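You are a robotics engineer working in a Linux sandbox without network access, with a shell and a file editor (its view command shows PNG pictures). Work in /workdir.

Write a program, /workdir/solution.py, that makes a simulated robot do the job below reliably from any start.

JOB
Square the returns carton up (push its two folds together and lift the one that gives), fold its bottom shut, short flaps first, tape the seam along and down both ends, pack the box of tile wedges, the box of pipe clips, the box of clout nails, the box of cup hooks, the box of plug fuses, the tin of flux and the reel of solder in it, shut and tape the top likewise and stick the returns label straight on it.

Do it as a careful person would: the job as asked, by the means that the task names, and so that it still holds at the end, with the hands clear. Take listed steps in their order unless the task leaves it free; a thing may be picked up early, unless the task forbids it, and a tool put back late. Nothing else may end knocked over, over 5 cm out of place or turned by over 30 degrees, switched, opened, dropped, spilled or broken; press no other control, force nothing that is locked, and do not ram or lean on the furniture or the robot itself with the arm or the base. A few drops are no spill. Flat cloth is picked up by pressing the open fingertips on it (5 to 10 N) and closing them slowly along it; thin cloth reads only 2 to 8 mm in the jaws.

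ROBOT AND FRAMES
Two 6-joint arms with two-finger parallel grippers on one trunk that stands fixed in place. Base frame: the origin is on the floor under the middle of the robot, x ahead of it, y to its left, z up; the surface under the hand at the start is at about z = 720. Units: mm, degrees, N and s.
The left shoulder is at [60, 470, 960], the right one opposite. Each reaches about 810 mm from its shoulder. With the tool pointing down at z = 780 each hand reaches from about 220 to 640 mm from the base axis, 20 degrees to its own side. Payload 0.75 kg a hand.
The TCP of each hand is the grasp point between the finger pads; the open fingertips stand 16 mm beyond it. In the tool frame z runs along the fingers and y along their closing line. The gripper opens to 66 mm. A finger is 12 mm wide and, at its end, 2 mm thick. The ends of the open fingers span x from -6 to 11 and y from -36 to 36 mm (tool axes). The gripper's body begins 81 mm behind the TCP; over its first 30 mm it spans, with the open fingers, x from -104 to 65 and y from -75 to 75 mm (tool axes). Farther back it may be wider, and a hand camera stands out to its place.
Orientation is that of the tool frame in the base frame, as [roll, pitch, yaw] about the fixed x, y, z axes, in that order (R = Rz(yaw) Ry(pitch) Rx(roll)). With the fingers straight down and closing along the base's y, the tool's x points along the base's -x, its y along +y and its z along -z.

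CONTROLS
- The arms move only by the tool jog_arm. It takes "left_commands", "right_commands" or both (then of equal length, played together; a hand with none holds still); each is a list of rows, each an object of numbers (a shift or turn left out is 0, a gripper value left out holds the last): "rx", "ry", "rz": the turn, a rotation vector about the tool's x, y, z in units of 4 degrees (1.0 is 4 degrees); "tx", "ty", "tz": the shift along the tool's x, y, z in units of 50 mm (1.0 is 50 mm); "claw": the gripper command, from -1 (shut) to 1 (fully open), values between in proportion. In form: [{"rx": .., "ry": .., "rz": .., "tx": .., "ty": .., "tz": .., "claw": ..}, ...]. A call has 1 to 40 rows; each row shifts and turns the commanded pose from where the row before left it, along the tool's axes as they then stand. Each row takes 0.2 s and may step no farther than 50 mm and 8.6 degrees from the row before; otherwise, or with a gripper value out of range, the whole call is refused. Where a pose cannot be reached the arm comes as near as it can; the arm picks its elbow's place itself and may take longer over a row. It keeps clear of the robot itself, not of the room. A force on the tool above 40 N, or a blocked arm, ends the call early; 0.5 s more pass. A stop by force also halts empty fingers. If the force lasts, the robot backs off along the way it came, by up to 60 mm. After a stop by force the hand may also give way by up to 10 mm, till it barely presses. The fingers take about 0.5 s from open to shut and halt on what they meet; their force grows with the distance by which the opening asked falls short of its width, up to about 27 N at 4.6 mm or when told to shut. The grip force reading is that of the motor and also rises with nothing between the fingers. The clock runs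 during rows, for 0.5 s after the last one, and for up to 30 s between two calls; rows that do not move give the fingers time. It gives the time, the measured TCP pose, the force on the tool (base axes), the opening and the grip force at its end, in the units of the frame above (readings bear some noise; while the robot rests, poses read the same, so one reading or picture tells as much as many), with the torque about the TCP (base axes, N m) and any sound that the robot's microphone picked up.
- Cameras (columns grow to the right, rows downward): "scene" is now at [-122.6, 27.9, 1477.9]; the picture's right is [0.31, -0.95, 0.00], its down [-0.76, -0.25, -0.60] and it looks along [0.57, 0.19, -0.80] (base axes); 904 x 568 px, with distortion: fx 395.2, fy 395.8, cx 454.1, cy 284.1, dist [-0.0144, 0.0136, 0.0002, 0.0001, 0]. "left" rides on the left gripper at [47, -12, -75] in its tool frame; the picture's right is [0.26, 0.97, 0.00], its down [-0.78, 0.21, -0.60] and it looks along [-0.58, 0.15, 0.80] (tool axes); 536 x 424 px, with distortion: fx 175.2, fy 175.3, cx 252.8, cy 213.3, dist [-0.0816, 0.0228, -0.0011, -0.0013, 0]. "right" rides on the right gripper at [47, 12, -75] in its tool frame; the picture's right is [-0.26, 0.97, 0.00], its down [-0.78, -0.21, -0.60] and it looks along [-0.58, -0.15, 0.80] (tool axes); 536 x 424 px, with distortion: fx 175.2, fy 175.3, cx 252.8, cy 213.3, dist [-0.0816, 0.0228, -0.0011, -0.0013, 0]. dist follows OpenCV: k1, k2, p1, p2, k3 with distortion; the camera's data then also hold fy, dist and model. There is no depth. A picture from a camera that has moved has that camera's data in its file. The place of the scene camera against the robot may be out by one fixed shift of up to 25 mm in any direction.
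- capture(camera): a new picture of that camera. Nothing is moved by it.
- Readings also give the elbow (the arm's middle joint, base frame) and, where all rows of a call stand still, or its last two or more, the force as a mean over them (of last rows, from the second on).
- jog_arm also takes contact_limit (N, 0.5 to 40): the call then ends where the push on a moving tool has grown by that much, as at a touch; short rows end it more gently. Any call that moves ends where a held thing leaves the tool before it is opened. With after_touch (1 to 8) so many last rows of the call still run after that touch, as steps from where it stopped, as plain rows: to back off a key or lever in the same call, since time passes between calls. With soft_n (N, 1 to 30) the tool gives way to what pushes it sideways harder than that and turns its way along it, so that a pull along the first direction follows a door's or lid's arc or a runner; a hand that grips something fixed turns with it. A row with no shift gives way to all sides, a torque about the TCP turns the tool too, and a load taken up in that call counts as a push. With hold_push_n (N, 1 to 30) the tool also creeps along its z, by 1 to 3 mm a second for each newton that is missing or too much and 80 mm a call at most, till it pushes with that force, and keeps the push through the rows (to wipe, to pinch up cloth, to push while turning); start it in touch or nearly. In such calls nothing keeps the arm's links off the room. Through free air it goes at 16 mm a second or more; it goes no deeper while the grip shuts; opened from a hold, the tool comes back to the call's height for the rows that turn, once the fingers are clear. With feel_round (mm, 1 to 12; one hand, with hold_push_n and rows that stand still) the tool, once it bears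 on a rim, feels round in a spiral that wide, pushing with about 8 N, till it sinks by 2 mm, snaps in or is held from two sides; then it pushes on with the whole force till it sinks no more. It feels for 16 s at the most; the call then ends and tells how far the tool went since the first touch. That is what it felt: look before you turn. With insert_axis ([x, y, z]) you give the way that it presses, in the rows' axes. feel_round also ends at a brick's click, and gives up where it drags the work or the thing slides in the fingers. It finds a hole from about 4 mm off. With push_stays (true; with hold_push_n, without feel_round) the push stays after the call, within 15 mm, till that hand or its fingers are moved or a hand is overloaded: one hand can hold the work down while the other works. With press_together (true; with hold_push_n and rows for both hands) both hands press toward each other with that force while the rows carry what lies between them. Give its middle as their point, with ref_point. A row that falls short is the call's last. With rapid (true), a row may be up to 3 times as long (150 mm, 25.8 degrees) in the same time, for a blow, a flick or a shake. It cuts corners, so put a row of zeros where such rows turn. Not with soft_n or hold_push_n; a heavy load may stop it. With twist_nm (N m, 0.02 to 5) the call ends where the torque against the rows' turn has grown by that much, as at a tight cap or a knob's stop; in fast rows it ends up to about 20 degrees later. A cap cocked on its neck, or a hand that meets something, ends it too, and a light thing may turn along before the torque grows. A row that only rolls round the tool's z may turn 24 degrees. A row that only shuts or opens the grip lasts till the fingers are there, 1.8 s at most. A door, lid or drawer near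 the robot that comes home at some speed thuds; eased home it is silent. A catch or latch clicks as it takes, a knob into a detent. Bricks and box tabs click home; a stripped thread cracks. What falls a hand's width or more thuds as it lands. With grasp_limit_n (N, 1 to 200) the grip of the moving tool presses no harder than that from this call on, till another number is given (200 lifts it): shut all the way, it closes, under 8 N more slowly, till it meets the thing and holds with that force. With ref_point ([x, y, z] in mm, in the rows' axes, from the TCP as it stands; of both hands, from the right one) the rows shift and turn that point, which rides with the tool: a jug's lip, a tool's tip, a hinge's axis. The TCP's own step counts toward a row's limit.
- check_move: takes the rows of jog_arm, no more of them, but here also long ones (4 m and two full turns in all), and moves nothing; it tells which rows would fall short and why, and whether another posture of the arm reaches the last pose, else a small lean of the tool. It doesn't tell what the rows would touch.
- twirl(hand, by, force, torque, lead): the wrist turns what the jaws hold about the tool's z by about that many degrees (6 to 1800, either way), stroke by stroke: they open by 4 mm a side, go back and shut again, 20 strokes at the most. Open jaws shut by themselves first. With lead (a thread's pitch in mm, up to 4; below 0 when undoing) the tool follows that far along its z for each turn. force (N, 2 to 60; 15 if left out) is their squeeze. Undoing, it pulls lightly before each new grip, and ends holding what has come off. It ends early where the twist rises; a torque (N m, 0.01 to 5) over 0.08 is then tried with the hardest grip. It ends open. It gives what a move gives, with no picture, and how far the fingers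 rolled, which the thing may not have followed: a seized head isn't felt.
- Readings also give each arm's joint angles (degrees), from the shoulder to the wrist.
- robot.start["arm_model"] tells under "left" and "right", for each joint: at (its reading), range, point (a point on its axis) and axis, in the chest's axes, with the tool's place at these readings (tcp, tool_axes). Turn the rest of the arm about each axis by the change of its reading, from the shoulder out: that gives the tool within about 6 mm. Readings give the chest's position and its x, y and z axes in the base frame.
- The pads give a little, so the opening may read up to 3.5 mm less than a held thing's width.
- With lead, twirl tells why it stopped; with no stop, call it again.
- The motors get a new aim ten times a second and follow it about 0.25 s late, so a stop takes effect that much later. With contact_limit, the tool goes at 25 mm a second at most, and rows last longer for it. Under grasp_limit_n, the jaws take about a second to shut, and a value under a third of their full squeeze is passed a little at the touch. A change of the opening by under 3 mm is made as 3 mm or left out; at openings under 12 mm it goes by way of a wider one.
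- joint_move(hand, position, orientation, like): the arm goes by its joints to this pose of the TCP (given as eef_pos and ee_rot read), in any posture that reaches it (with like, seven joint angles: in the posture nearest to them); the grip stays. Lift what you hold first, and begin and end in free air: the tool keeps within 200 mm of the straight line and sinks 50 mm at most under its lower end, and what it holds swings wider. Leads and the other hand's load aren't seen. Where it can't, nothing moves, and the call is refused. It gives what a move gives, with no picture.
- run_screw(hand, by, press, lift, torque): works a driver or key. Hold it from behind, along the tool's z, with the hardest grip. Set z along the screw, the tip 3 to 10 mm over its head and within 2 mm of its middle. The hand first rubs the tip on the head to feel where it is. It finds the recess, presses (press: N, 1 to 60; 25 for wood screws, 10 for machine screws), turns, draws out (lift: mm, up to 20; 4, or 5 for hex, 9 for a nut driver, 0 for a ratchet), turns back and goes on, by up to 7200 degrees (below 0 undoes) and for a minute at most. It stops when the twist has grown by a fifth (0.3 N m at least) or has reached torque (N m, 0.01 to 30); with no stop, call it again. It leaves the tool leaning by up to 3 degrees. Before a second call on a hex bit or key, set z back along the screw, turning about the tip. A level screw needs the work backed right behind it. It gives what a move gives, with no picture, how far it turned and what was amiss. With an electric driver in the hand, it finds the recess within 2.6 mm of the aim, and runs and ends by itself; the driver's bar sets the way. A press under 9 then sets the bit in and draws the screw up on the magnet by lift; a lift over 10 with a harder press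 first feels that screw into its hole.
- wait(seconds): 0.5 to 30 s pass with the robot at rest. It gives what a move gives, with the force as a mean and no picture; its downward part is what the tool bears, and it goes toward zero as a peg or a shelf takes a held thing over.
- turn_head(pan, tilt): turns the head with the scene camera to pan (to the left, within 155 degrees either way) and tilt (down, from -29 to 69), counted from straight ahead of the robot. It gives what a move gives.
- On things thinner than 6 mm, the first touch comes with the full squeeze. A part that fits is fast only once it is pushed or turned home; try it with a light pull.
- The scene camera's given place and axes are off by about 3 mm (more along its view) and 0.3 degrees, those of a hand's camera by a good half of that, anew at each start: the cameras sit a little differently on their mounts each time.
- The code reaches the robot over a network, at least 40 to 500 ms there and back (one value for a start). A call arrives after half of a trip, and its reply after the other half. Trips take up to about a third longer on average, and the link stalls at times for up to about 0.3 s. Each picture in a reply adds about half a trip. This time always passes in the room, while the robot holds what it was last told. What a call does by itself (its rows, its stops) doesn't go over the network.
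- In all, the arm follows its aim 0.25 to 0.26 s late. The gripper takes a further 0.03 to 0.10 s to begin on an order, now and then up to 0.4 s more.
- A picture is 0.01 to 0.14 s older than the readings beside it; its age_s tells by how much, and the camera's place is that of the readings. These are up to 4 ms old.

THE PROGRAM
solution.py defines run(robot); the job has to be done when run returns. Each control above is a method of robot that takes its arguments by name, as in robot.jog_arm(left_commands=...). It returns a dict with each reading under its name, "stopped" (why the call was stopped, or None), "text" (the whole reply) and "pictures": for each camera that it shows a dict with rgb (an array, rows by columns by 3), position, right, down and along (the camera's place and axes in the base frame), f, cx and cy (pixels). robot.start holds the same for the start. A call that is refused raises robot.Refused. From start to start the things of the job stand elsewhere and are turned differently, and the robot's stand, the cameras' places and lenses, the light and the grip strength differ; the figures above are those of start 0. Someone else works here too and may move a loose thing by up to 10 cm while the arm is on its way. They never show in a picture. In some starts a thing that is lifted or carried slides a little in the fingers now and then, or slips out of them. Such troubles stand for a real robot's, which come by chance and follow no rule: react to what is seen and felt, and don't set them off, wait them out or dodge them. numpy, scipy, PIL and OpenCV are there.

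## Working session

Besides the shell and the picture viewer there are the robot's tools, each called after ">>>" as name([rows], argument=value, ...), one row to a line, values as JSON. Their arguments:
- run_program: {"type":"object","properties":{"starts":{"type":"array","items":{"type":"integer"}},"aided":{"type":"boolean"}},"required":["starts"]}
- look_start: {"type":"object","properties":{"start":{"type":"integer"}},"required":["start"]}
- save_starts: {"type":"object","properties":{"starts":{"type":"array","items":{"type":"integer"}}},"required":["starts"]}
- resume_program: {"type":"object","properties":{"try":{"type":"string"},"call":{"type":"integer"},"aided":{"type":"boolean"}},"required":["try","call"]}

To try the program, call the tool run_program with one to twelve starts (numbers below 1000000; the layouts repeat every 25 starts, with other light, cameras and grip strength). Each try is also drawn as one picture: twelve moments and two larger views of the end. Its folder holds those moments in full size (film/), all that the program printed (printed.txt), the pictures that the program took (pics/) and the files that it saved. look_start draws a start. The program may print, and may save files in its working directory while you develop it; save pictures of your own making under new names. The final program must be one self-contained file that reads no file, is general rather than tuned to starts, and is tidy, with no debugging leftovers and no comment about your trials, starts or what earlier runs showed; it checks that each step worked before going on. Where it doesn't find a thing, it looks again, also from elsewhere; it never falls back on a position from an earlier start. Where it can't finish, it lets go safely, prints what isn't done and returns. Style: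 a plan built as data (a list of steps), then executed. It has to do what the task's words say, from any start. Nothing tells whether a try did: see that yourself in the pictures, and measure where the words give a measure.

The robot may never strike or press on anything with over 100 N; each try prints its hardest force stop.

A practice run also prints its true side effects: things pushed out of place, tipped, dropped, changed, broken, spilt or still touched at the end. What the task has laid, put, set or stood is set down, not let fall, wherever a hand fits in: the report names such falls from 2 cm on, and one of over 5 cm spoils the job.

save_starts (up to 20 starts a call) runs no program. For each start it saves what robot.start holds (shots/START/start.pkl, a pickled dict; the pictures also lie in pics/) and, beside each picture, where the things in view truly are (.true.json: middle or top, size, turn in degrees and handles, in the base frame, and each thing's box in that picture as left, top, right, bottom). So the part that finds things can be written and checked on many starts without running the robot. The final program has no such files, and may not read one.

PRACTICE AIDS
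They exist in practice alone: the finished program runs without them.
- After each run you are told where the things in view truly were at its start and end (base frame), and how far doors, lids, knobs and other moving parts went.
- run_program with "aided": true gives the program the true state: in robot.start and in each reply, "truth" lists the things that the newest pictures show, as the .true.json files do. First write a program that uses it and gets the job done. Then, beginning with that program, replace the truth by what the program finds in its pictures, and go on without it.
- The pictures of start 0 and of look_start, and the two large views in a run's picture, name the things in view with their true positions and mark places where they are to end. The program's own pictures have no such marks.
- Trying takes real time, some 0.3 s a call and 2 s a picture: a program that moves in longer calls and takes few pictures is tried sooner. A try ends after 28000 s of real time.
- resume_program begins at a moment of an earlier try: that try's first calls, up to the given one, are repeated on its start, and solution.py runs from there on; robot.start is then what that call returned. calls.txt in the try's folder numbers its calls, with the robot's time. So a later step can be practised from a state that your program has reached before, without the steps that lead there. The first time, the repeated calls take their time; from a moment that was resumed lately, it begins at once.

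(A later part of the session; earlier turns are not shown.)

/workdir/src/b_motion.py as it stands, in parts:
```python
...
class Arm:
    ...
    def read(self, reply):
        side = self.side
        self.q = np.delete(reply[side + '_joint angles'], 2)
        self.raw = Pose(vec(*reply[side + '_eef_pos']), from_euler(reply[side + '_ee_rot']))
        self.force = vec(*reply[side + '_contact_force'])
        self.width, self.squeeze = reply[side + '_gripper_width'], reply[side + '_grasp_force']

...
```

View /workdir/w/m.jpg

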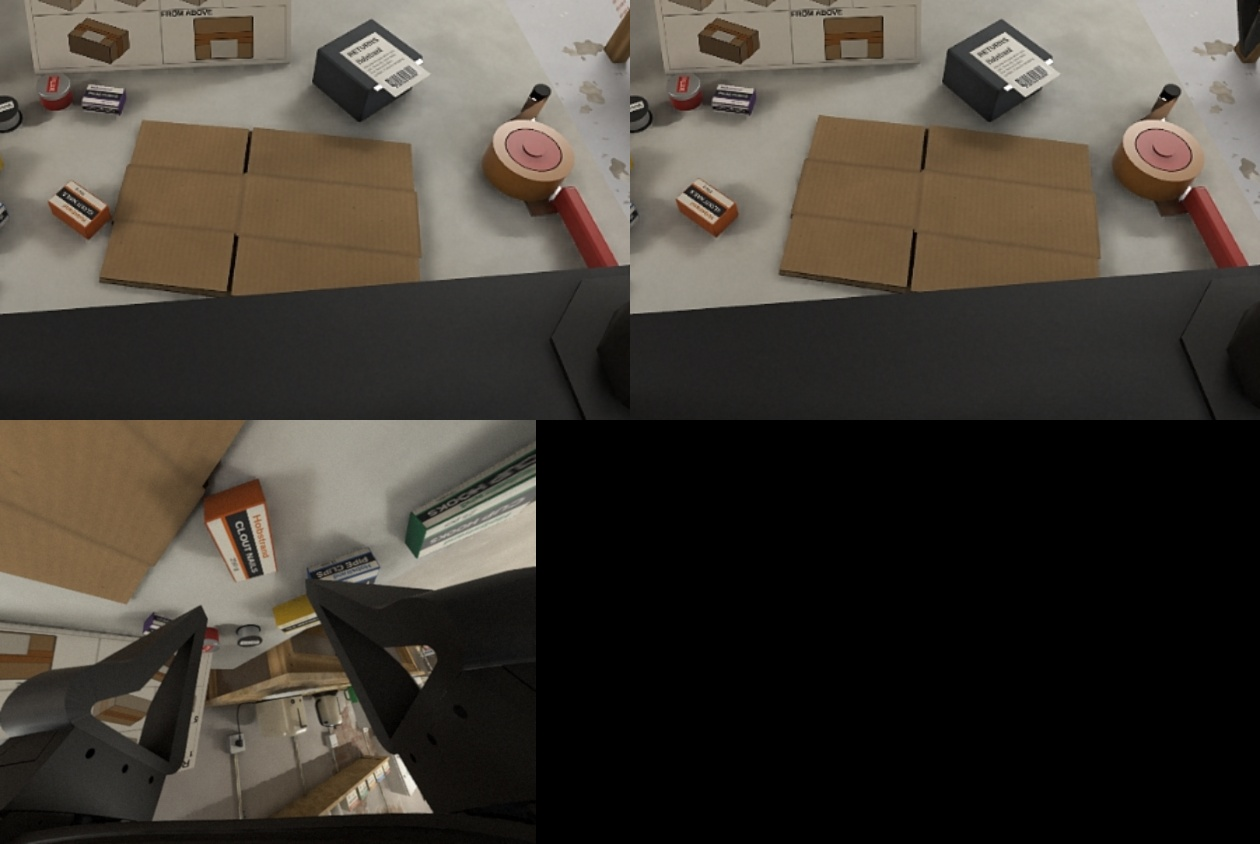

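```bash
cd /workdir; cat > w/t79.py <<'Q'
import glob,re,math,collections
out=collections.defaultdict(list)
for f in sorted(glob.glob('/workdir/runs/*/log.txt')):
    if int(f.split('/')[3][:3])<81: continue
    L=open(f).read().split('\n')
    for i,l in enumerate(L):
        m=re.match(r'\s*hand sees (.*) q',l)
        if not m: continue
        cv=[]; tr=''
        for k in L[i+1:i+6]:
            mm=re.match(r'\d+ convey ([LR]) (-?\d+),(-?\d+),(\d+) e (-?\d+),(-?\d+),(-?\d+) r(\d+) F (-?\d+),(-?\d+),(-?\d+)',k)
            if mm: cv.append((mm.group(1),*map(int,mm.groups()[1:])))
            if 'TROUBLE' in k: tr='T'
            if len(cv)==2: break
        if len(cv)==2:
            s=470 if cv[0][0]=='L' else -470
            r=math.hypot(cv[0][1]-60,cv[0][2]-s); r2=math.hypot(cv[1][1]-60,cv[1][2]-s)
            out[m.group(1)].append((round(r),round(r2),cv[1][6],cv[1][10],cv[0][0],tr,f.split('/')[3][:3]+':'+f.split('/')[3].split('start')[1]))
for k,v in out.items():
    print(k,len(v))
    print('  ',' | '.join(f'{a}>{b} e{c} F{d} {e}{t} {n}' for a,b,c,d,e,t,n in sorted(v)[-9:]))
Q
python3 w/t79.py; sed -n 1,60p src/h_bench.py
```

```text
box of pipe clips 78
   549>550 e1 F-3 L 101:137 | 549>550 e2 F-3 L 098:137 | 549>552 e1 F-3 L 104:137 | 561>543 e0 F-3 L 104:144 | 573>575 e4 F-3 L 095:144 | 592>596 e-3 F-4 L 101:140 | 595>589 e1 F-4 L 104:140 | 597>601 e0 F-4 L 097:140 | 601>601 e-1 F-3 L 095:140
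box of clout nails 55
   586>586 e-4 F-5 L 097:138 | 602>606 e-7 F-6 L 081:9 | 619>619 e-5 F-6 L 095:136 | 670>656 e0 F0 RT 101:149 | 671>649 e0 F-1 RT 104:149 | 671>656 e0 F-2 RT 098:149 | 671>670 e-5 F-6 R 083:1 | 671>670 e-5 F-4 R 095:126 | 671>671 e-4 F-5 R 081:1
tin of flux 46
   637>641 e-1 F-4 L 081:9 | 639>633 e3 F-3 L 104:140 | 639>641 e2 F-3 L 097:140 | 665>668 e-2 F-5 L 095:128 | 665>670 e1 F-4 L 085:103 | 675>679 e5 F-3 L 095:143 | 680>652 e0 F-3 L 104:143 | 683>685 e5 F-4 L 097:143 | 683>686 e2 F-3 L 101:143
box of plug fuses 53
   613>616 e2 F-4 L 097:149 | 621>625 e3 F-4 R 095:144 | 632>630 e1 F-3 R 085:107 | 637>638 e2 F-2 L 097:146 | 667>641 e0 F-3 L 104:142 | 668>668 e-3 F-2 L 095:142 | 668>669 e5 F-3 L 097:142 | 673>672 e2 F-3 L 085:100 | 675>677 e6 F-3 L 085:104
box of tile wedges 56
   612>605 e1 F-3 L 104:143 | 612>615 e-1 F-3 L 095:126 | 640>644 e3 F-3 R 097:149 | 662>665 e7 F-3 L 097:147 | 665>668 e11 F-3 L 101:147 | 680>680 e-2 F-4 L 101:149 | 681>681 e-1 F-3 L 085:124 | 682>641 e1 F-3 L 104:149 | 682>681 e-1 F-3 L 098:149
reel of solder 46
   635>637 e-6 F-5 L 095:145 | 640>640 e-3 F-5 L 095:144 | 650>633 e-5 F-5 L 104:144 | 667>649 e-8 F-5 L 104:142 | 669>668 e-2 F-5 L 097:142 | 671>670 e-10 F-5 R 097:138 | 672>672 e-7 F-6 R 101:140 | 673>643 e-2 F-5 R 104:140 | 697>693 e-10 F-5 L 097:148
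box of cup hooks 42
   442>445 e0 F-5 L 104:143 | 443>444 e0 F-4 L 097:143 | 454>457 e0 F-3 L 097:135 | 458>461 e2 F-4 L 095:135 | 524>525 e-4 F-4 L 101:140 | 524>526 e2 F-4 L 104:140 | 525>527 e2 F-4 L 097:140 | 529>527 e0 F-3 L 095:140 | 572>571 e-1 F-4 L 097:148


# ---------------------------------------------------------------- the things on the table

class Thing:
    """A thing on the table: its looks, the boxes that it fills, the hand on its side and where to search for it."""

    def __init__(self, name, parts, boxes, side, area, yaws):
        self.name, self.parts, self.boxes, self.side, self.area, self.yaws = name, parts, boxes, side, area, yaws
        self.middle = np.concatenate([part.points for part in parts]).mean(0)
        self.pose, self.near, self.setting = None, None, parts

    def lose(self):
        """Forgets the pose, but not the whereabouts."""
        if self.pose:
            self.pose, self.near = None, self.pose.p

    def blocks(self, pose=None):
        return [block(pose or self.pose, low, high) for low, high in self.boxes]


class Ware(Thing):
    """One of the things to pack. Its pose lies under its middle, with x along its length."""

    def __init__(self, name, size, looks, paint):
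        self.size, self.round, self.slot = vec(*size), looks is not box_parts, None
        half = self.size / 2 * (0.9 if self.round else 1)
        super().__init__(name, looks(size, paint), [((-half[0], -half[1], 0), (half[0], half[1], size[2]))], 'left',
                         ((170, -340), (780, 520)), range(0, 180, 15))
        self.grip, self.opening = max(size[2] - 20, 9), min(size[1] + 16, OPEN)
        self.setting = amid_table(self.parts)


WARES = [('box of tile wedges', (75, 50, 36), box_parts, 'yellow'), ('box of pipe clips', (75, 48, 34), box_parts, 'blue'),
         ('box of clout nails', (70, 45, 32), box_parts, 'orange'), ('box of cup hooks', (70, 45, 28), box_parts, 'green'),
         ('box of plug fuses', (60, 40, 22), box_parts, 'purple'), ('tin of flux', (52, 52, 34), tin_parts, 'red'),
         ('reel of solder', (52, 52, 28), reel_parts, 'sooty')]
REST = vec(0, -20, 112, 0, 88, 0)
HAND_CAMERA = vec(47, 0, -75)
ALL_OVER = ((250, 300), (250, 120), (520, 300), (540, 60), (540, -160), (280, -300))
POOR, LEAFLET_LEAN = 0.15, 30


class Bench(Pilot):
    """The robot and what it has seen on its table."""

    def __init__(self, robot):
        super().__init__(robot)
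        self.wares = [Ware(*row) for row in WARES]
        self.gun = Thing('tape gun', GUN_PARTS, [((-60, -12, 0), (80, 12, 45)), ((76, -30, 0), (188, 80, 56)),
                                                 ((180, -48, 0), (249, 10, 56))],
                         'right', ((140, -700), (640, -160)), range(-48, 49, 6))
        self.label = Thing('returns label', LABEL_PARTS, [((-57, -60, 0), (84, 60, LABEL_LIFT + 1))],
                           'right', ((400, -620), (820, -60)), range(-54, 55, 6))
        self.carton = self.reserved = self.gun_home = self.label_grip = None
        self.low, self.high = vec(175, -900), vec(700, 900)
        self.unexplored = [block(WORLD, (175, -900, TABLE), (900, 900, 815)), block(WORLD, (690, -600, TABLE), (900, 600, 1020))]
        self.leaflet = []

    def loose(self, but=None):
```

```bash
cd /workdir; cat >> w/t79.py <<'Q'
for k in ('box of clout nails','reel of solder'):
    print(k); print('  ',' | '.join(f'{n} {a} e{c} F{d}{e}{t}' for a,b,c,d,e,t,n in sorted(out[k],key=lambda r:(int(r[-1].split(':')[1])%25,r[0]))))
Q
python3 w/t79.py | tail -4; grep -n "nails" -A8 runs/097_start149/log.txt | grep -v travel | cut -c1-150 | head -70
```

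```text
box of clout nails
   085:100 480 e-5 F-5L | 095:126 521 e-4 F-6R | 081:1 671 e-4 F-5R | 083:1 671 e-5 F-6R | 095:126 671 e-5 F-4R | 095:128 397 e-4 F-6L | 095:128 464 e-4 F-6L | 095:128 469 e-4 F-4L | 085:104 548 e-1 F-6L | 085:104 571 e-1 F-5L | 085:105 548 e1 F-5L | 081:9 602 e-7 F-6L | 097:135 553 e-2 F-5L | 095:135 557 e-2 F-6L | 095:136 619 e-5 F-6L | 097:137 364 e1 F-6L | 104:137 365 e2 F-5L | 095:137 366 e-1 F-6L | 097:138 586 e-4 F-5L | 085:114 490 e-3 F-6L | 104:140 365 e-2 F-5L | 095:140 367 e0 F-6L | 097:140 369 e-1 F-5L | 101:140 370 e-4 F-4L | 101:141 532 e2 F-5L | 104:141 533 e-3 F-5L | 104:142 416 e-3 F-6L | 095:142 417 e-3 F-5L | 097:142 417 e-1 F-6L | 097:142 474 e-4 F-5L | 098:142 474 e-5 F-5L | 101:142 474 e-5 F-5L | 095:142 475 e-5 F-6L | 102:142 475 e-4 F-5L | 103:142 476 e-4 F-6L | 104:142 476 e-4 F-6L | 101:143 338 e-1 F-5L | 097:143 342 e-2 F-6L | 104:143 342 e-2 F-6L | 104:144 375 e-3 F-5L | 095:144 404 e-1 F-5L | 104:144 404 e-2 F-6L | 085:119 405 e-2 F-5L | 095:145 379 e-4 F-6L | 097:146 316 e0 F-7L | 097:147 296 e0 F-5L | 101:147 296 e0 F-5L | 097:148 384 e-2 F-5L | 097:148 386 e-2 F-6L | 097:149 329 e-1 F-6L | 085:124 482 e-3 F-6L | 097:149 482 e-3 F-6L | 101:149 670 e0 F0RT | 098:149 671 e0 F-2RT | 104:149 671 e0 F-1RT
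reel of solder
   085:100 571 e-5 F-5L | 095:126 374 e-1 F-6L | 095:128 610 e-5 F-6L | 085:104 349 e5 F-6L | 085:105 575 e2 F-6L | 081:8 626 e-4 F-5R | 083:8 628 e-3 F-6R | 081:9 459 e-2 F-6L | 097:135 242 e1 F-6R | 095:135 269 e-2 F-6R | 085:110 586 e1 F-5R | 095:135 587 e-3 F-5R | 105:135 589 e-4 F-5R | 097:135 590 e-3 F-5R | 104:135 591 e-1 F-5R | 095:136 272 e0 F-5L | 097:137 617 e-1 F-5L | 095:137 618 e2 F-4L | 104:137 620 e0 F-6L | 097:138 671 e-10 F-5R | 097:140 566 e-2 F-5R | 101:140 672 e-7 F-6R | 104:140 673 e-2 F-5R | 101:141 618 e0 F-6L | 104:141 620 e-5 F-5L | 104:142 667 e-8 F-5L | 097:142 669 e-2 F-5L | 101:143 477 e-4 F-6L | 097:143 478 e-4 F-5L | 104:143 479 e-4 F-5L | 095:144 640 e-3 F-5L | 104:144 650 e-5 F-5L | 095:145 635 e-6 F-5L | 097:146 502 e-4 F-5L | 101:146 502 e-5 F-5L | 103:146 502 e-4 F-5L | 104:146 502 e-4 F-5L | 098:146 503 e-4 F-5L | 085:121 504 e-4 F-5L | 105:146 504 e-4 F-6L | 097:146 524 e0 F-6L | 097:147 599 e2 F-5L | 101:147 601 e6 F-5L | 097:148 413 e-1 F-5L | 097:148 697 e-10 F-5L | 097:149 524 e-3 F-5L
62:   find box of clout nails 25 430,157,48 q0.74 err -1,1,0
63-   find box of cup hooks 25 236,309,160 q0.51 err -4,1,1
64-   find box of plug fuses 25 568,114,75 q0.51 err -1,3,-1
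65-   find tin of flux 25 586,188,-4 q0.71 err -1,1,0
66-   find reel of solder 25 548,265,112 q0.88 err -1,1,0
67-   [58s] C 370,-33,722 y-103 t0 bbf=0 btf=0 bw=178
68-   carton 370,-33,-12 -> 369,-33,-12 0 q0.94
69-== 1 clear the working room n=58 t=136 cpu=52
70-   [59s] C 370,-33,722 y-103 t0 bbf=0 btf=0 bw=178
--
125:   hand sees box of clout nails q0.69 429,157,48 -> 428,157,47 err -3,1,-1
126-102 convey L 428,159,748 e 0,2,0 r0 F 0,-1,1 w61
127-103 grip L 428,159,748 e 0,1,0 r0 F -1,1,5 w45
128-104 convey L 427,158,835 e -1,1,-3 r1 F 1,0,-6 w45
130-106 convey L 329,275,749 e 0,1,1 r0 F 1,0,-1 w45
131-107 grip L 329,275,749 e 0,0,1 r0 F 0,0,1 w53
132-108 convey L 329,276,838 e 0,1,0 r1 F 1,0,-4 w53
--
315:== 10 pack the box of clout nails n=261 t=811 cpu=80
316-   [262s] C 373,59,773 y-20 t90 btf=1
317-   carton 345,-22,160 -> 345,-22,160  q0.92
319-264 grip L 330,277,839 e 2,2,1 r0 F 0,0,2 w60
320-   [265l]
321:   hand sees box of clout nails q0.66 328,274,-36 -> 327,276,-36 err -3,1,0
322-266 convey L 327,277,751 e 0,1,3 r1 F 0,-1,3 w60
323-267 grip L 327,277,750 e 0,1,2 r1 F 1,-1,7 w45
324-268 convey L 326,279,837 e -1,3,-1 r1 F -1,0,-6 w45
326-270 convey L 326,-48,763 e 1,1,1 r1 F -5,7,2 w45
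327-271 grip L 326,-49,763 e 1,1,1 r0 F -2,3,1 w53
328-272 convey L 305,-41,958 e 2,1,-1 r1 F 0,0,-2 w53
```

```bash
cd /workdir; sed -n 125,175p runs/104_start149/log.txt | cut -c1-170; cat src/dev.py
```

```text
102 convey R 357,132,744 e -2,-1,-2 r0 F -2,-8,3 w61
103 grip R 359,133,744 e 0,0,-2 r0 F -1,0,4 w45
   TROUBLE stopped in row 8 (right hand): the force on the tool passed its limit at 40 N (the readings are from after the stop); the commanded pose is now the me
104 convey R 348,112,745 e 0,0,0 r0 F -2,-4,-1 w45
!! clear the working room: stopped in row 8 (right hand): the force on the tool passed its limit at 40 N (the readings are from after the stop); the commanded pose is now
105 travel L 307,468,1052 e 0,0,1 r0 F 0,0,-2 w66
   TROUBLE stopped in row 7 (right hand): the arm was blocked; the commanded pose is now the measured one
107 back_out R 345,110,744 e 0,0,0 r0 F -2,-4,-2 w45
108 travel L 307,468,1052 e 0,0,1 r0 F 0,0,0 w66
   TROUBLE stopped in row 6 (right hand): the arm was blocked; the commanded pose is now the measured one
110 back_out R 347,111,748 e 0,0,0 r0 F 0,-1,-1 w45
111 travel L 307,468,1051 e 0,0,0 r0 F 0,0,0 w66
   TROUBLE stopped in row 7 (right hand): the arm was blocked; the commanded pose is now the measured one
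113 back_out R 344,108,745 e 0,0,0 r0 F -2,-6,-1 w45
114 travel L 307,468,1052 e 0,0,1 r0 F -2,0,0 w66
   TROUBLE stopped in row 5 (right hand): the arm was blocked; the commanded pose is now the measured one
116 travel R 367,71,746 e 0,0,0 r0 F -4,-6,-1 w45
!! clear the working room: stopped in row 5 (right hand): the arm was blocked; the commanded pose is now the measured one
117 travel L 307,468,1052 e 0,0,1 r0 F -2,0,-3 w66
   TROUBLE stopped in row 25 (right hand): the arm was blocked; the commanded pose is now the measured one
119 back_out R 340,106,757 e 0,0,0 r0 F 0,-1,-3 w45
120 travel L 307,468,1052 e 0,0,1 r0 F 0,0,0 w66
   TROUBLE stopped in row 8 (right hand): the arm was blocked; the commanded pose is now the measured one
122 back_out R 342,105,761 e 0,0,0 r0 F 0,0,-1 w45
123 travel L 307,468,1052 e 0,0,1 r0 F -2,0,-1 w66
   TROUBLE stopped in row 11 (right hand): the arm was blocked; the commanded pose is now the measured one
125 back_out R 345,109,768 e 0,0,0 r0 F 1,2,-1 w45
126 travel L 307,468,1052 e 0,0,1 r0 F 0,0,-1 w66
   TROUBLE stopped in row 5 (right hand): the arm was blocked; the commanded pose is now the measured one
128 travel R 382,54,749 e 0,0,0 r0 F 1,1,-2 w45
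!! clear the working room: stopped in row 5 (right hand): the arm was blocked; the commanded pose is now the measured one
129 travel L 307,468,1052 e 0,0,1 r0 F -1,0,0 w66
   TROUBLE stopped in row 25 (right hand): the arm was blocked; the commanded pose is now the measured one
131 back_out R 341,104,759 e 0,0,0 r0 F 0,1,-2 w45
132 travel L 307,468,1051 e 0,0,0 r0 F 0,0,-2 w66
   TROUBLE stopped in row 8 (right hand): the arm was blocked; the commanded pose is now the measured one
134 back_out R 345,104,760 e 0,0,0 r0 F -1,-1,-2 w45
135 travel L 306,468,1051 e -1,0,0 r0 F -1,1,-1 w66
   TROUBLE stopped in row 11 (right hand): the arm was blocked; the commanded pose is now the measured one
137 back_out R 341,105,766 e 0,0,0 r0 F -2,-5,-2 w45
138 travel L 306,468,1051 e -1,0,0 r0 F -1,0,-1 w66
   TROUBLE stopped in row 5 (right hand): the arm was blocked; the commanded pose is now the measured one
140 travel R 376,54,750 e 0,0,0 r0 F -2,-2,-1 w45
!! clear the working room: stopped in row 5 (right hand): the arm was blocked; the commanded pose is now the measured one
141 travel L 306,468,1052 e 0,0,1 r0 F 0,-1,-1 w66
   TROUBLE stopped in row 28 (right hand): the arm was blocked; the commanded pose is now the measured one
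143 back_out R 340,107,766 e 0,0,0 r0 F 0,0,-1 w45
144 travel L 306,468,1051 e -1,0,0 r0 F -1,0,-2 w66
146 travel R 388,137,838 e 1,4,13 r1 F -4,-10,-2 w45
147 put_back R 361,137,759 e 3,4,13 r2 F 0,1,-2 w45
148 put_back R 360,135,752 e 2,2,6 r1 F 0,-2,-1 w45

# ======== DEV ONLY
import pickle,base64,time,traceback,io,sys
I_=lambda v:','.join('%d'%round(x) for x in v)
P_=lambda P:I_([*P.p[:2],yaw_of(P)])
def getcal(s): return [s.left.zero,s.left.base,s.left.mount,s.right.zero,s.right.base,s.right.mount,s.head_shift,s.head_mount]
class PK(pickle.Pickler):
    def persistent_id(s,o):
        if isinstance(o,type) and globals().get(o.__name__) is o and o.__module__==Pose.__module__: return o.__name__
        if isinstance(o,Thing): return 'thing:'+o.name
        if isinstance(o,Load):
            for n in('NO_LOAD','GUN_LOAD','LABEL_LOAD'):
                if o is globals()[n]: return n
class UPK(pickle.Unpickler):
    def persistent_load(s,n): return type('F',(),{'__new__':lambda *a:None}) if n=='Fit' else s.things[n[6:]] if n.startswith('thing:') else globals()[n]
class Dev(Bench):
    def __init__(s,robot):
        s.n=0; s.snd=[]; s.log=open('log.txt','w'); s.T={}; s.last=robot.start; s.tag=''; s.first=0
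        if not RESUME: Bench.__init__(s,robot); return
        class R: start=None
        u=UPK(io.BytesIO(base64.b64decode(RESUME))); last=pickle.load(io.BytesIO(base64.b64decode(RESUME0))); R.start=last; Bench.__init__(s,R); s.robot=robot
        u.things={t.name:t for t in(s.gun,s.label,*s.wares)}; st=u.load()
        for h in SIDES: s.arms[h].__dict__.update(st['arms'][h].__dict__)
        for n,d in st['things'].items(): u.things[n].__dict__.update(d)
        s.__dict__.update(st['own']); s.last=last
    def keep(s,i):
        s.first=i; skip=('robot','log','arms','left','right','wares','gun','label','last','lastfit')
        st=dict(arms=s.arms,things={t.name:{k:v for k,v in t.__dict__.items() if k in('pose','slot','last')} for t in(s.gun,s.label,*s.wares)},own={k:v for k,v in s.__dict__.items() if k not in skip})
        f=io.BytesIO(); PK(f).dump(st); pickle.dump((s.n,f.getvalue(),pickle.dumps(s.plain())),open(f'state{i:02d}.pk','wb'))
    def plain(s): return {k:v for k,v in s.last.items() if k not in('pictures','truth','arm_model')}
    def say(s,*a): print(*a,file=s.log,flush=True)
    def call(s,control,**k):
        s.n+=1
        try: r=Bench.call(s,control,**k)
        except s.robot.Refused as e: s.say('   REFUSED',control,str(e)[:200]); raise
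        if 'left_eef_pos' in r: s.last=r
        s.snd+=['SHORT '+v[:6]+v[-32:] for k_,v in r.items() if 'out of reach' in k_]
        if r.get('heard'): s.snd.append('heard:'+r['heard'][:60])
        if control=='capture':
            for t in r.get('truth') or []: s.T[t['name']]=dict(t,seen=s.n)
            c=k['camera']; pickle.dump(dict(cal=getcal(s),pic=r['pictures'][c],truth=r.get('truth'),read=s.plain(),whites=dict(s.whites)),open(f'c{s.n:03d}_{c}.pkl','wb'))
            o=[]
            for n,t in s.T.items():
                if t['seen']!=s.n or c!='scene': continue
                if n=='returns carton': o.append(f"C {I_(t['centre'])} y{t['yaw']:.0f} t{t['tilt']}")
                elif 'now' in t: o.append(''.join(w[0] for w in n.split()[2:])+f"={t['now']:.0f}")
            s.say(f'   [{s.n}{c[0]}]',*sorted(o))
        return r
    def show(s,hs):
        snd,s.snd=s.snd,[]; f=sys._getframe(2)
        while f.f_code.co_name in('play','follow','tread','move','approach','reach_for','retreat','grip'): f=f.f_back
        s.say(s.n,s.tag or f.f_code.co_name,*[f"{h[0].upper()} {I_(a.pose.p)} e {I_(a.pose.p-a.goal.p)} r{a.pose.angle_to(a.goal):.0f}{' Q'+I_(a.q-a.aim) if np.abs(a.q-a.aim).max()>8 else ''} F {I_(a.force)} w{a.width:.0f}" for h in hs for a in [s.arms[h]]],*snd); s.tag=''
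    def play(s,rows,tries=3):
        try: Bench.play(s,rows,tries)
        except Trouble as e: s.say('   TROUBLE',str(e)[:150]); s.show(list(rows)); raise
        s.show(list(rows))
    def grip(s,**k): Bench.grip(s,**k); s.tag='grip'; s.show(list(k))
    def true(s,th):
        t=s.T.get('red tape gun' if th is s.gun else th.name)
        if not t or not th.pose: return ''
        P=on_table(*t['handles'][0][:2],t['yaw']) if th is s.gun else on_table(*t['centre'][:2],t['yaw']+90*(th is s.label))
        return 'err '+I_([*(th.pose.p-P.p)[:2],wrap(yaw_of(th.pose)-yaw_of(P),1 if getattr(th,'round',0) else 180)])
    def sight(s,*a,**k): s.lastfit=Bench.sight(s,*a,**k); return s.lastfit
    def confirm(s,th,view):
        was=th.pose
        try: return Bench.confirm(s,th,view)
        finally: now,th.pose=th.pose,s.lastfit.pose; s.say('   hand sees',th.name,'q%.2f'%s.lastfit.quality,P_(was),'->',P_(s.lastfit.pose),s.true(th)); th.pose=now
    def find(s,th,views):
        ok=Bench.find(s,th,views); s.say('   find',th.name,len(views),ok and P_(th.pose)+' q%.2f'%s.lastfit.quality,s.true(th)); return ok
    def sight_carton(s,*a,**k): f=Bench.sight_carton(s,*a,**k); s.say('   carton',P_(s.carton.pose),'->',P_(f.pose),I_(f.shape),'q%.2f'%f.quality); return f
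def _wrap(name,tell):
    f=globals()[name]
    def g(*a,**k): r=f(*a,**k); tell(r,*a); return r
    globals()[name]=g
B=[]
_wrap('tape_cover',lambda r,*a:B[0].say('   cover %.2f'%r))
_wrap('stuck_label',lambda r,*a:B[0].say('   label',I_([*B[0].carton.pose.local(r.pose.p)[:2],wrap(yaw_of(r.pose)-yaw_of(B[0].carton.pose),180)]),'q%.2f'%r.quality))
_wrap('calibrate',lambda r,*a:B[0].say('   calibrated',r))
_wrap('sight_tube',lambda r,b:b.say('   tube',P_(b.carton.pose),'%.0f'%b.carton.angle))
def run(robot):
    b=Dev(robot); B[:]=[b]; globals()['print']=lambda *a,**k:(__import__('builtins').print(*a,**k),k or b.say('!!',*a))
    try:
        for i,step in list(enumerate(PLAN))[b.first:LAST+1]:
            b.keep(i); b.say(f"== {i} {step.words} n={b.n} t={b.last.get('t',0):.0f} cpu={time.process_time():.0f}")
            if ONCE: step=step._replace(tries=ONCE)
            if not carry_out(b,step): print('FAILED at',i); give_up(b); return
        b.keep(i+1); b.say(f"== end n={b.n} t={b.last.get('t',0):.0f} cpu={time.process_time():.0f}"); print('done')
    except Exception: b.say(traceback.format_exc()[-900:]); print('CRASH',traceback.format_exc()[-200:])
_wrap('feel_table',lambda r,b,p:b.say('   felt',p.side,np.round(b.arms[p.side].base,1)))
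def resync(b):
    for a in b.arms.values(): a.read(b.robot.start); a.restart(); a.opening=a.width if a.width>3 else 0
    b.rest()
_take=take_gun
def take_gun(b):
    _take(b); b.capture('scene')
```

```bash
cd /workdir; cat src/j_tube.py
```

```text
# ---------------------------------------------------------------- squaring the carton and standing it up

VEE, FLAT, OVERBENT, NEARER = 20, 8, 133, -25
PINCH = vec(-107, 0, 87)
UNDER_SLAB = block(WORLD, (-300, -700, TABLE), (175, 700, 830))


def stop_station(pose, blocks, angle, force=0, gap=0, up=0):
    """The shut left fingertips as a stop at the left fold, and later low on the wall that rises from it."""
    c, s = cos_sin(angle)
    rise, tilt = np.interp(angle, (40, 50, 92), (-3, 16, 28)), np.interp(angle, (12, 40, 50, 92), (28, 7, 7, 46))
    point = vec(NEARER, 122 - max(rise, 0) * c + 4 * s, np.interp(angle, (8, 15), (2, 1)) if angle <= 40 else 4 + rise * s)
    pitches, rolls = family((-10, 0, 10, 20), (0, 180)).T
    R = np.array([pose.R @ rot_x(-tilt) @ rot_y(-pitch) @ DOWN @ rot_z(roll) for pitch, roll in zip(pitches, rolls)])
    push = pose.R @ vec(0, -force, np.interp(angle, (8, 15, 30, 40, 50, 60, 80), (0, -3, -3, 0, 2, -1, 0)) * (force > 0))
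    return Station(tips_at(pose @ (point + (0, gap, up)), R), SHUT, push, blocks, (), np.abs(pitches) / 30)


def outer_finger(pose, blocks, angle, y, z, push):
    """The open right jaws, leaning over the carton, with the outer finger's tip at a place beside the right fold."""
    pitches = np.arange(-10, 31, 5)
    R = np.array([pose.R @ rot_x(VEE) @ rot_y(-pitch) @ DOWN for pitch in pitches])
    return Station(tips_at(pose @ (NEARER, y, z) + OPEN / 2 * R[..., 1], R), OPEN, pose.R @ push, blocks, (),
                   np.abs(pitches - min(angle, 90) / 6) / 25)


def poke_station(pose, blocks, angle, force=0, gap=0, up=0):
    """The outer finger's tip on the edge of the right fold, level with its crease, where a push opens it best."""
    c, s = cos_sin(angle)
    return outer_finger(pose, blocks, 0, -120 - 170 * c - 2 * s - gap, 2 + 170 * s + up, force * Y)


def vee_station(pose, blocks, angle, force=0, down=0, gap=0, up=0):
    """The jaws astride the right fold: the outer finger behind it, the other's tip on top."""
    c, s = cos_sin(angle)
    lap = OPEN * cos_sin(VEE)[1]
    y = -120 - 170 * c - 3.5 * s + lap * min(c / s, math.tan(math.radians(VEE + 5))) * min(1, angle / 15)
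    return outer_finger(pose, blocks, angle, y - gap, 11 + 170 * s - lap + up, vec(0, force, -down))


def squaring_paths(bench, tube, blocks):
    """Both hands push the folds together and the right one lifts its fold. It then goes on alone, well past square.

    A flat carton is first opened a little by the fingertips and let down again, so that its creases have given."""
    stop, poke, vee = (partial(station, tube.pose, blocks) for station in (stop_station, poke_station, vee_station))
    start = np.clip(tube.angle, FLAT, 92)
    squeeze = min(20, 6400 / ((tube.pose @ (NEARER, -290, 0))[0] - SHOULDER['right'][0]))
    if start > FLAT:
        pairs = [(stop(start, 0, gap, up), vee(start, 0, 0, gap, up)) for gap, up in ((10, 60), (9, 12), (9, 4))]
    else:
        pairs = [(stop(2, 0, gap, up), poke(2, 0, gap, up - 6)) for gap, up in ((10, 60), (9, 12), (9, 3))]
        pairs += [(stop(2, force, gap), poke(angle, force, gap)) for angle, force, gap in
                  ((2, 0, 9), (2, 0, 0), (2, squeeze, 0), (8, squeeze, 0), (18, squeeze, 0), (30, squeeze, 0),
                   (20, 6, 0), (FLAT, 4, 0), (FLAT, 0, 0))]
        pairs += [(stop(2), poke(FLAT, 0, 12)), (stop(2), vee(FLAT, 0, 0, 14))]
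    pairs.append((stop(start), vee(start)))
    for angle in [a for a in (12, 15, 20, 25, 30, 35, 40, 45, 50, 55, 60, 70, 80, 86) if a > start] + [92]:
        force, down = np.interp(angle, (12, 20, 30, 40, 60), (10, 16, 15, 7, 4)), np.interp(angle, (50, 80, 92), (1, 3, 8))
        pairs.append((stop(angle, force * (angle < 85)), vee(angle, force, down)))
    pairs += [(stop(92, 0, gap, up), pairs[-1][1]) for gap, up in ((25, 30), (70, 90), (120, 150))]
    left, right = map(list, zip(*pairs))
    right += [vee(angle, 2, 7) for angle in (100, 110, 120, 127, OVERBENT)]
    right += [vee(angle, 1, 4) for angle in (127, 120, 110, 100, 90)]
    right += [vee(90, 0, 0, gap, up) for gap, up in ((0, 5), (40, 25), (80, 60))]
    return bench.plan_both(left, right, turn=11)


def feel_table(bench, path):
    """Lowers a hand till it sinks no more, and corrects the arm's height and its path by where that is."""
    arm = bench.arms[path.side]
    for _ in range(7):
        height = arm.pose.p[2]
        bench.move(**{path.side: arm.goal.shifted(-2.5 * Z)})
        if arm.force[2] > 12 or arm.pose.p[2] > height - 0.7 and arm.pose.p[2] > arm.goal.p[2] + 2:
            break
    half = arm.width / 2 + 2
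    error = np.clip((arm.pose @ family((-6, 11), (-half, half), (TIP,)))[:, 2].min() - TABLE, -6, 6)
    arm.base[2] -= error
    path.knots[:] = moved(path.side, path.knots, error * Z)


def crack(bench, paths):
    """Opens the flat carton a little and lets it down. Where it gives, the hands come nearer to each other."""
    def span():
        return bench.carton.pose.R[:, 1] @ (bench.left.pose.p - bench.right.pose.p)

    for path in paths:
        feel_table(bench, path)
    bench.tread(paths, 2, 6, 4)
    flat = span()
    bench.tread(paths, 6, 9, 4)
    gave = span() < flat - 15
    bench.tread(paths, 9, 14, 7)
    if not gave:
        raise Trouble('the folds have not given')


def sight_tube(bench):
    """Finds the lying carton's pose and angle. Once it has opened, it takes a picture from its side to tell them apart."""
    tube, views = bench.carton, [bench.look()]
    while True:
        seen = max((fit(tube_parts, views, tube.pose.shifted(y * Y), (angle,), size=130)
                    for angle, y in family((2, 35, 65, 92), (0, -40, 40))), key=lambda f: (abs(f.shape[0]) < OVERBENT, f.weight))
        tube.pose, tube.angle = seen.pose, abs(seen.shape[0])
        if tube.angle <= FLAT or len(views) > 1:
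            return
        views.append(bench.peek('left', tube.pose @ (0, 150, 60), tube.pose.R[:, 1]))


def square(bench):
    sight_tube(bench)
    if bench.carton.angle <= FLAT:
        lay_out(bench)
    bench.review()
    left, right = paths = with_room(bench, lambda blocks: squaring_paths(bench, bench.carton, blocks))
    bench.reach_for(*paths)
    bench.tread(paths, 1, 3, 8)
    if bench.carton.angle <= FLAT:
        crack(bench, paths)
    bench.tread(paths, 14 if bench.carton.angle <= FLAT else 3, len(left.knots) - 3, 8, 3)
    if bench.left.pose.p[2] < bench.left.goal.p[2] - 8:
        bench.move(8, left=bench.left.pose.shifted(bench.carton.pose.R @ (0, 25, 0)))
    bench.tread([left], -3, None, 14)
    if bench.right.pose.p[2] < bench.right.goal.p[2] - 4 and bench.right.force[2] < 3:
        raise Trouble('the right hand has lost the fold')
    bench.tread([right], len(left.knots), -8, 10)
    bench.call('wait', seconds=10)
    bench.tread([right], -8, None, 10)
    bench.carton.angle = 92


def check_square(bench):
    sight_tube(bench)
    if abs(bench.carton.angle - 90) > 7:
        raise Trouble('the carton is not square')


def standing_path(bench, tube, blocks):
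    """The right hand pinches the top wall's near flap, turns that end up and sets the carton on its site.

    Returns that path and the room that the carton takes on it."""
    shear = -85 * cos_sin(tube.angle)[0]
    site = work_sites(bench)[0].shifted(-9 * X)
    start, turn = tube.pose @ (0, shear, 0), wrap(yaw_of(site) - 270 - yaw_of(tube.pose))
    drawn = max(start[0], 375), start[1]
    ways = family((340, 370, 400), (-200, -160, -120), (0.3, 0.45, 0.6), (0, 18))
    ways[:, 0] += site.p[0] - 380
    pinch = tips_at(np.tile(PINCH + shear * Y, (len(ways), 1)),
                    np.array([rot_z(skew) @ frame(rot_y(3.4) @ X, x=-Y) for skew in ways[:, 3]]))

    def hanging(f, lift):
        pitch = np.interp(f, (0, 0.55), (11.6, 90))
        c, s = cos_sin(pitch)
        return stack([Pose(vec(*(np.interp(f, (0, 0.1, 0.55, 1), at) for at in zip(start, drawn, (x, y), site.p)),
                               TABLE + HALF_TUBE * s + 88 * c + lift),
                           tube.pose.R @ rot_z(np.interp(f, (first, 1), (0, turn))) @ rot_y(pitch)) for x, y, first, _ in ways])

    cartons = [hanging(f, np.interp(f, (0, 0.1, 0.45, 0.6), (3, 10, 15, 28))) for f in np.linspace(0, 1, 15)]
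    outline = family(np.linspace(-1, 1, 8), np.linspace(-1, 1, 8), (-1, 1)) * (HALF_TUBE, HALF_LENGTH, 88)
    swept = np.array([c.p[:, None] + outline @ c.R.swapaxes(1, 2) for c in cartons[1:]]).swapaxes(0, 1).reshape(len(ways), -1, 3)
    gap = gap_to_blocks(Balls(swept, np.full(swept.shape[1], 4.0)), [*blocks, SLAB])
    cost = np.where(gap > 0, 2 * np.maximum(0, 1 - gap / 20) + ways[:, 3] / 20, np.inf)
    lying = Pose(np.tile(start + 88 * Z, (len(ways), 1)), np.tile(tube.pose.R, (len(ways), 1, 1)))
    reach = [lying @ tips_at(pinch.ahead(TIP).p + d, rot_y(11.6) @ pinch.R) for d in ((-62, 0, 40), (-58, 0, 8), (0, 0, -2))]
    stations = [Station(poses, OPEN, NO_PUSH, blocks, (), cost) for poses in reach]
    stations += [Station(poses @ pinch, SHUT, NO_PUSH, blocks) for poses in cartons + [hanging(1, 12)]]
    stations += [Station(hanging(1, 0) @ pinch, SHUT, -2 * Z, blocks), Station(hanging(1, 70) @ pinch, 30, NO_PUSH, blocks)]
    path = bench.plan('right', stations)
    low = swept[path.picks[0]][swept[path.picks[0], :, 2] < TABLE + 50]
    return path, Balls(low * (1, 1, 0) + (TABLE + 18) * Z, np.full(len(low), 22.0))


def stand(bench):
    if isinstance(bench.carton, Carton):
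        return keep_site(bench, 0)
    bench.review()
    make_room(bench, standing_path(bench, bench.carton, bench.fixtures())[1])
    path, _ = standing_path(bench, bench.carton, bench.things())
    bench.reach_for(path)
    bench.tread([path], 1, 3, 10)
    bench.grip(right=SHUT)
    bench.tread([path], 3, -3, 14, 4)
    bench.tread([path], -3, -1, 6)
    bench.grip(right=30)
    bench.carton = Carton(work_sites(bench)[0], BOTTOM_UP)
    bench.tread([path], -1, None, 15)


def opening_room(bench, pose, spare):
    """The room that the carton and the hands need to square it at a pose and stand it up; None if that cannot be done."""
    fixtures, hulls = bench.fixtures(), [Tube(pose, angle).hull() for angle in (2, OVERBENT)]
    room = joined(*(ground(hull, 4 + spare) for hull in hulls))
    if gap_to_blocks(room, fixtures + [UNDER_SLAB]) < 0:
        return None
    try:
        paths = squaring_paths(bench, Tube(pose, 2), fixtures)
        if min(path.room for path in paths) < spare / 2:
            return None
        path, swept = standing_path(bench, Tube(pose, 92), fixtures)
    except OutOfReach:
        return None
    if max(p.cost for p in (*paths, path)) > 2.2 - spare / 20:
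        return None
    flat, leaning = ground(hulls[0], 10), ground(block(pose, (-HALF_TUBE, 0, 0), (HALF_TUBE, 160, 0)), 10)
    return joined(flat, leaning, swept, room_of(bench, *paths, path))


def opening_place(bench):
    """The nearest pose at which the flat carton can be opened, and the room that it takes on its way and there."""
    now = bench.carton.pose
    room = opening_room(bench, now, 0)
    if room:
        return now, room
    yaw = yaw_of(now)
    moves = family(range(-60, 121, 15), range(-90, 121, 15), (0, -yaw / 2, -yaw))
    for x, y, turn in sorted(moves, key=lambda move: norm(move * (1, 1, 2))):
        pose = Pose(now.p + (x, y, 0), rot_z(yaw + turn))
        lane = joined(*(ground(Tube(now.toward(pose, f), 2).hull(), 4) for f in (0.35, 0.7)))
        room = gap_to_blocks(lane, bench.fixtures()) > 0 and opening_room(bench, pose, 12)
        if room:
            return pose, joined(room, lane)
    raise Trouble('there is no room to open the carton')


def clear_table(bench):
    """Moves the wares away that lie where the carton is to be worked on, or that no hand could take from beside it."""
    bench.review()
    bottom, packing, _ = work_sites(bench)
    bodies = [ground(Carton(bottom.toward(packing, f), UPRIGHT).body(), 25) for f in (0, 0.5, 1)]
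    gun = [ground(box, 45) for box in bench.gun.blocks()]
    bench.reserved = joined(*bodies, *gun)
    blocks = bench.fixtures() + [block(packing, (-134, -99, 0), (134, 99, UPRIGHT + FLAP))]

    def can_take(ware, blocks):
        return any(bench.rate(side, table_stations(ware, ware.pose, blocks)).min() < 3 for side in SIDES)

    shut_in = [ware for ware in bench.loose() if not can_take(ware, blocks) and can_take(ware, bench.fixtures())]
    make_room(bench, joined(opening_place(bench)[1], *bodies), shut_in)


def check_cleared(bench):
    bench.review()
    if any(lies_in(ground(Carton(site, UPRIGHT).body(), 5), ware) for site in work_sites(bench)[:2] for ware in bench.loose()):
        raise Trouble('a ware still lies where the carton is to stand')


def lay_out(bench):
    """Draws the flat carton, with both hands pressed on it, to where it can be opened."""
    bench.review()
    pose, room = opening_place(bench)
    now = bench.carton.pose
    if pose is now:
        return
    make_room(bench, room)
    now = bench.carton.pose
    leans = family(range(-20, 31, 10), range(-30, 31, 10), (0, 90, 180, 270))
    R = np.array([rot_y(-pitch) @ rot_x(tilt) @ DOWN @ rot_z(roll) for pitch, tilt, roll in leans])

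    def stations(spot, blocks):
        pull = 3 * unit(pose @ spot - now @ spot)
        way = [(0, 50, NO_PUSH), (0, 12, NO_PUSH), (0, 2, -6 * Z), *((f, 2, pull - 6 * Z) for f in (0.1, 0.4, 0.7, 1)),
               (1, 12, NO_PUSH), (1, 50, NO_PUSH)]
        return [Station(tips_at(now.toward(pose, f) @ spot + up * Z, R), SHUT, push, blocks, (),
                        np.abs(leans[:, :2]).sum(1) / 60) for f, up, push in way]

    paths = with_room(bench, lambda blocks: bench.plan_both(stations(vec(-10, 70, 8), blocks), stations(vec(-10, -210, 11), blocks)))
    bench.reach_for(*paths)
    bench.tread(paths, 1, None, 7)
    bench.carton.pose = pose


def check_laid_out(bench):
    bench.review()
    if not opening_room(bench, bench.carton.pose, 0):
        raise Trouble('the flat carton does not lie where it can be opened')
```

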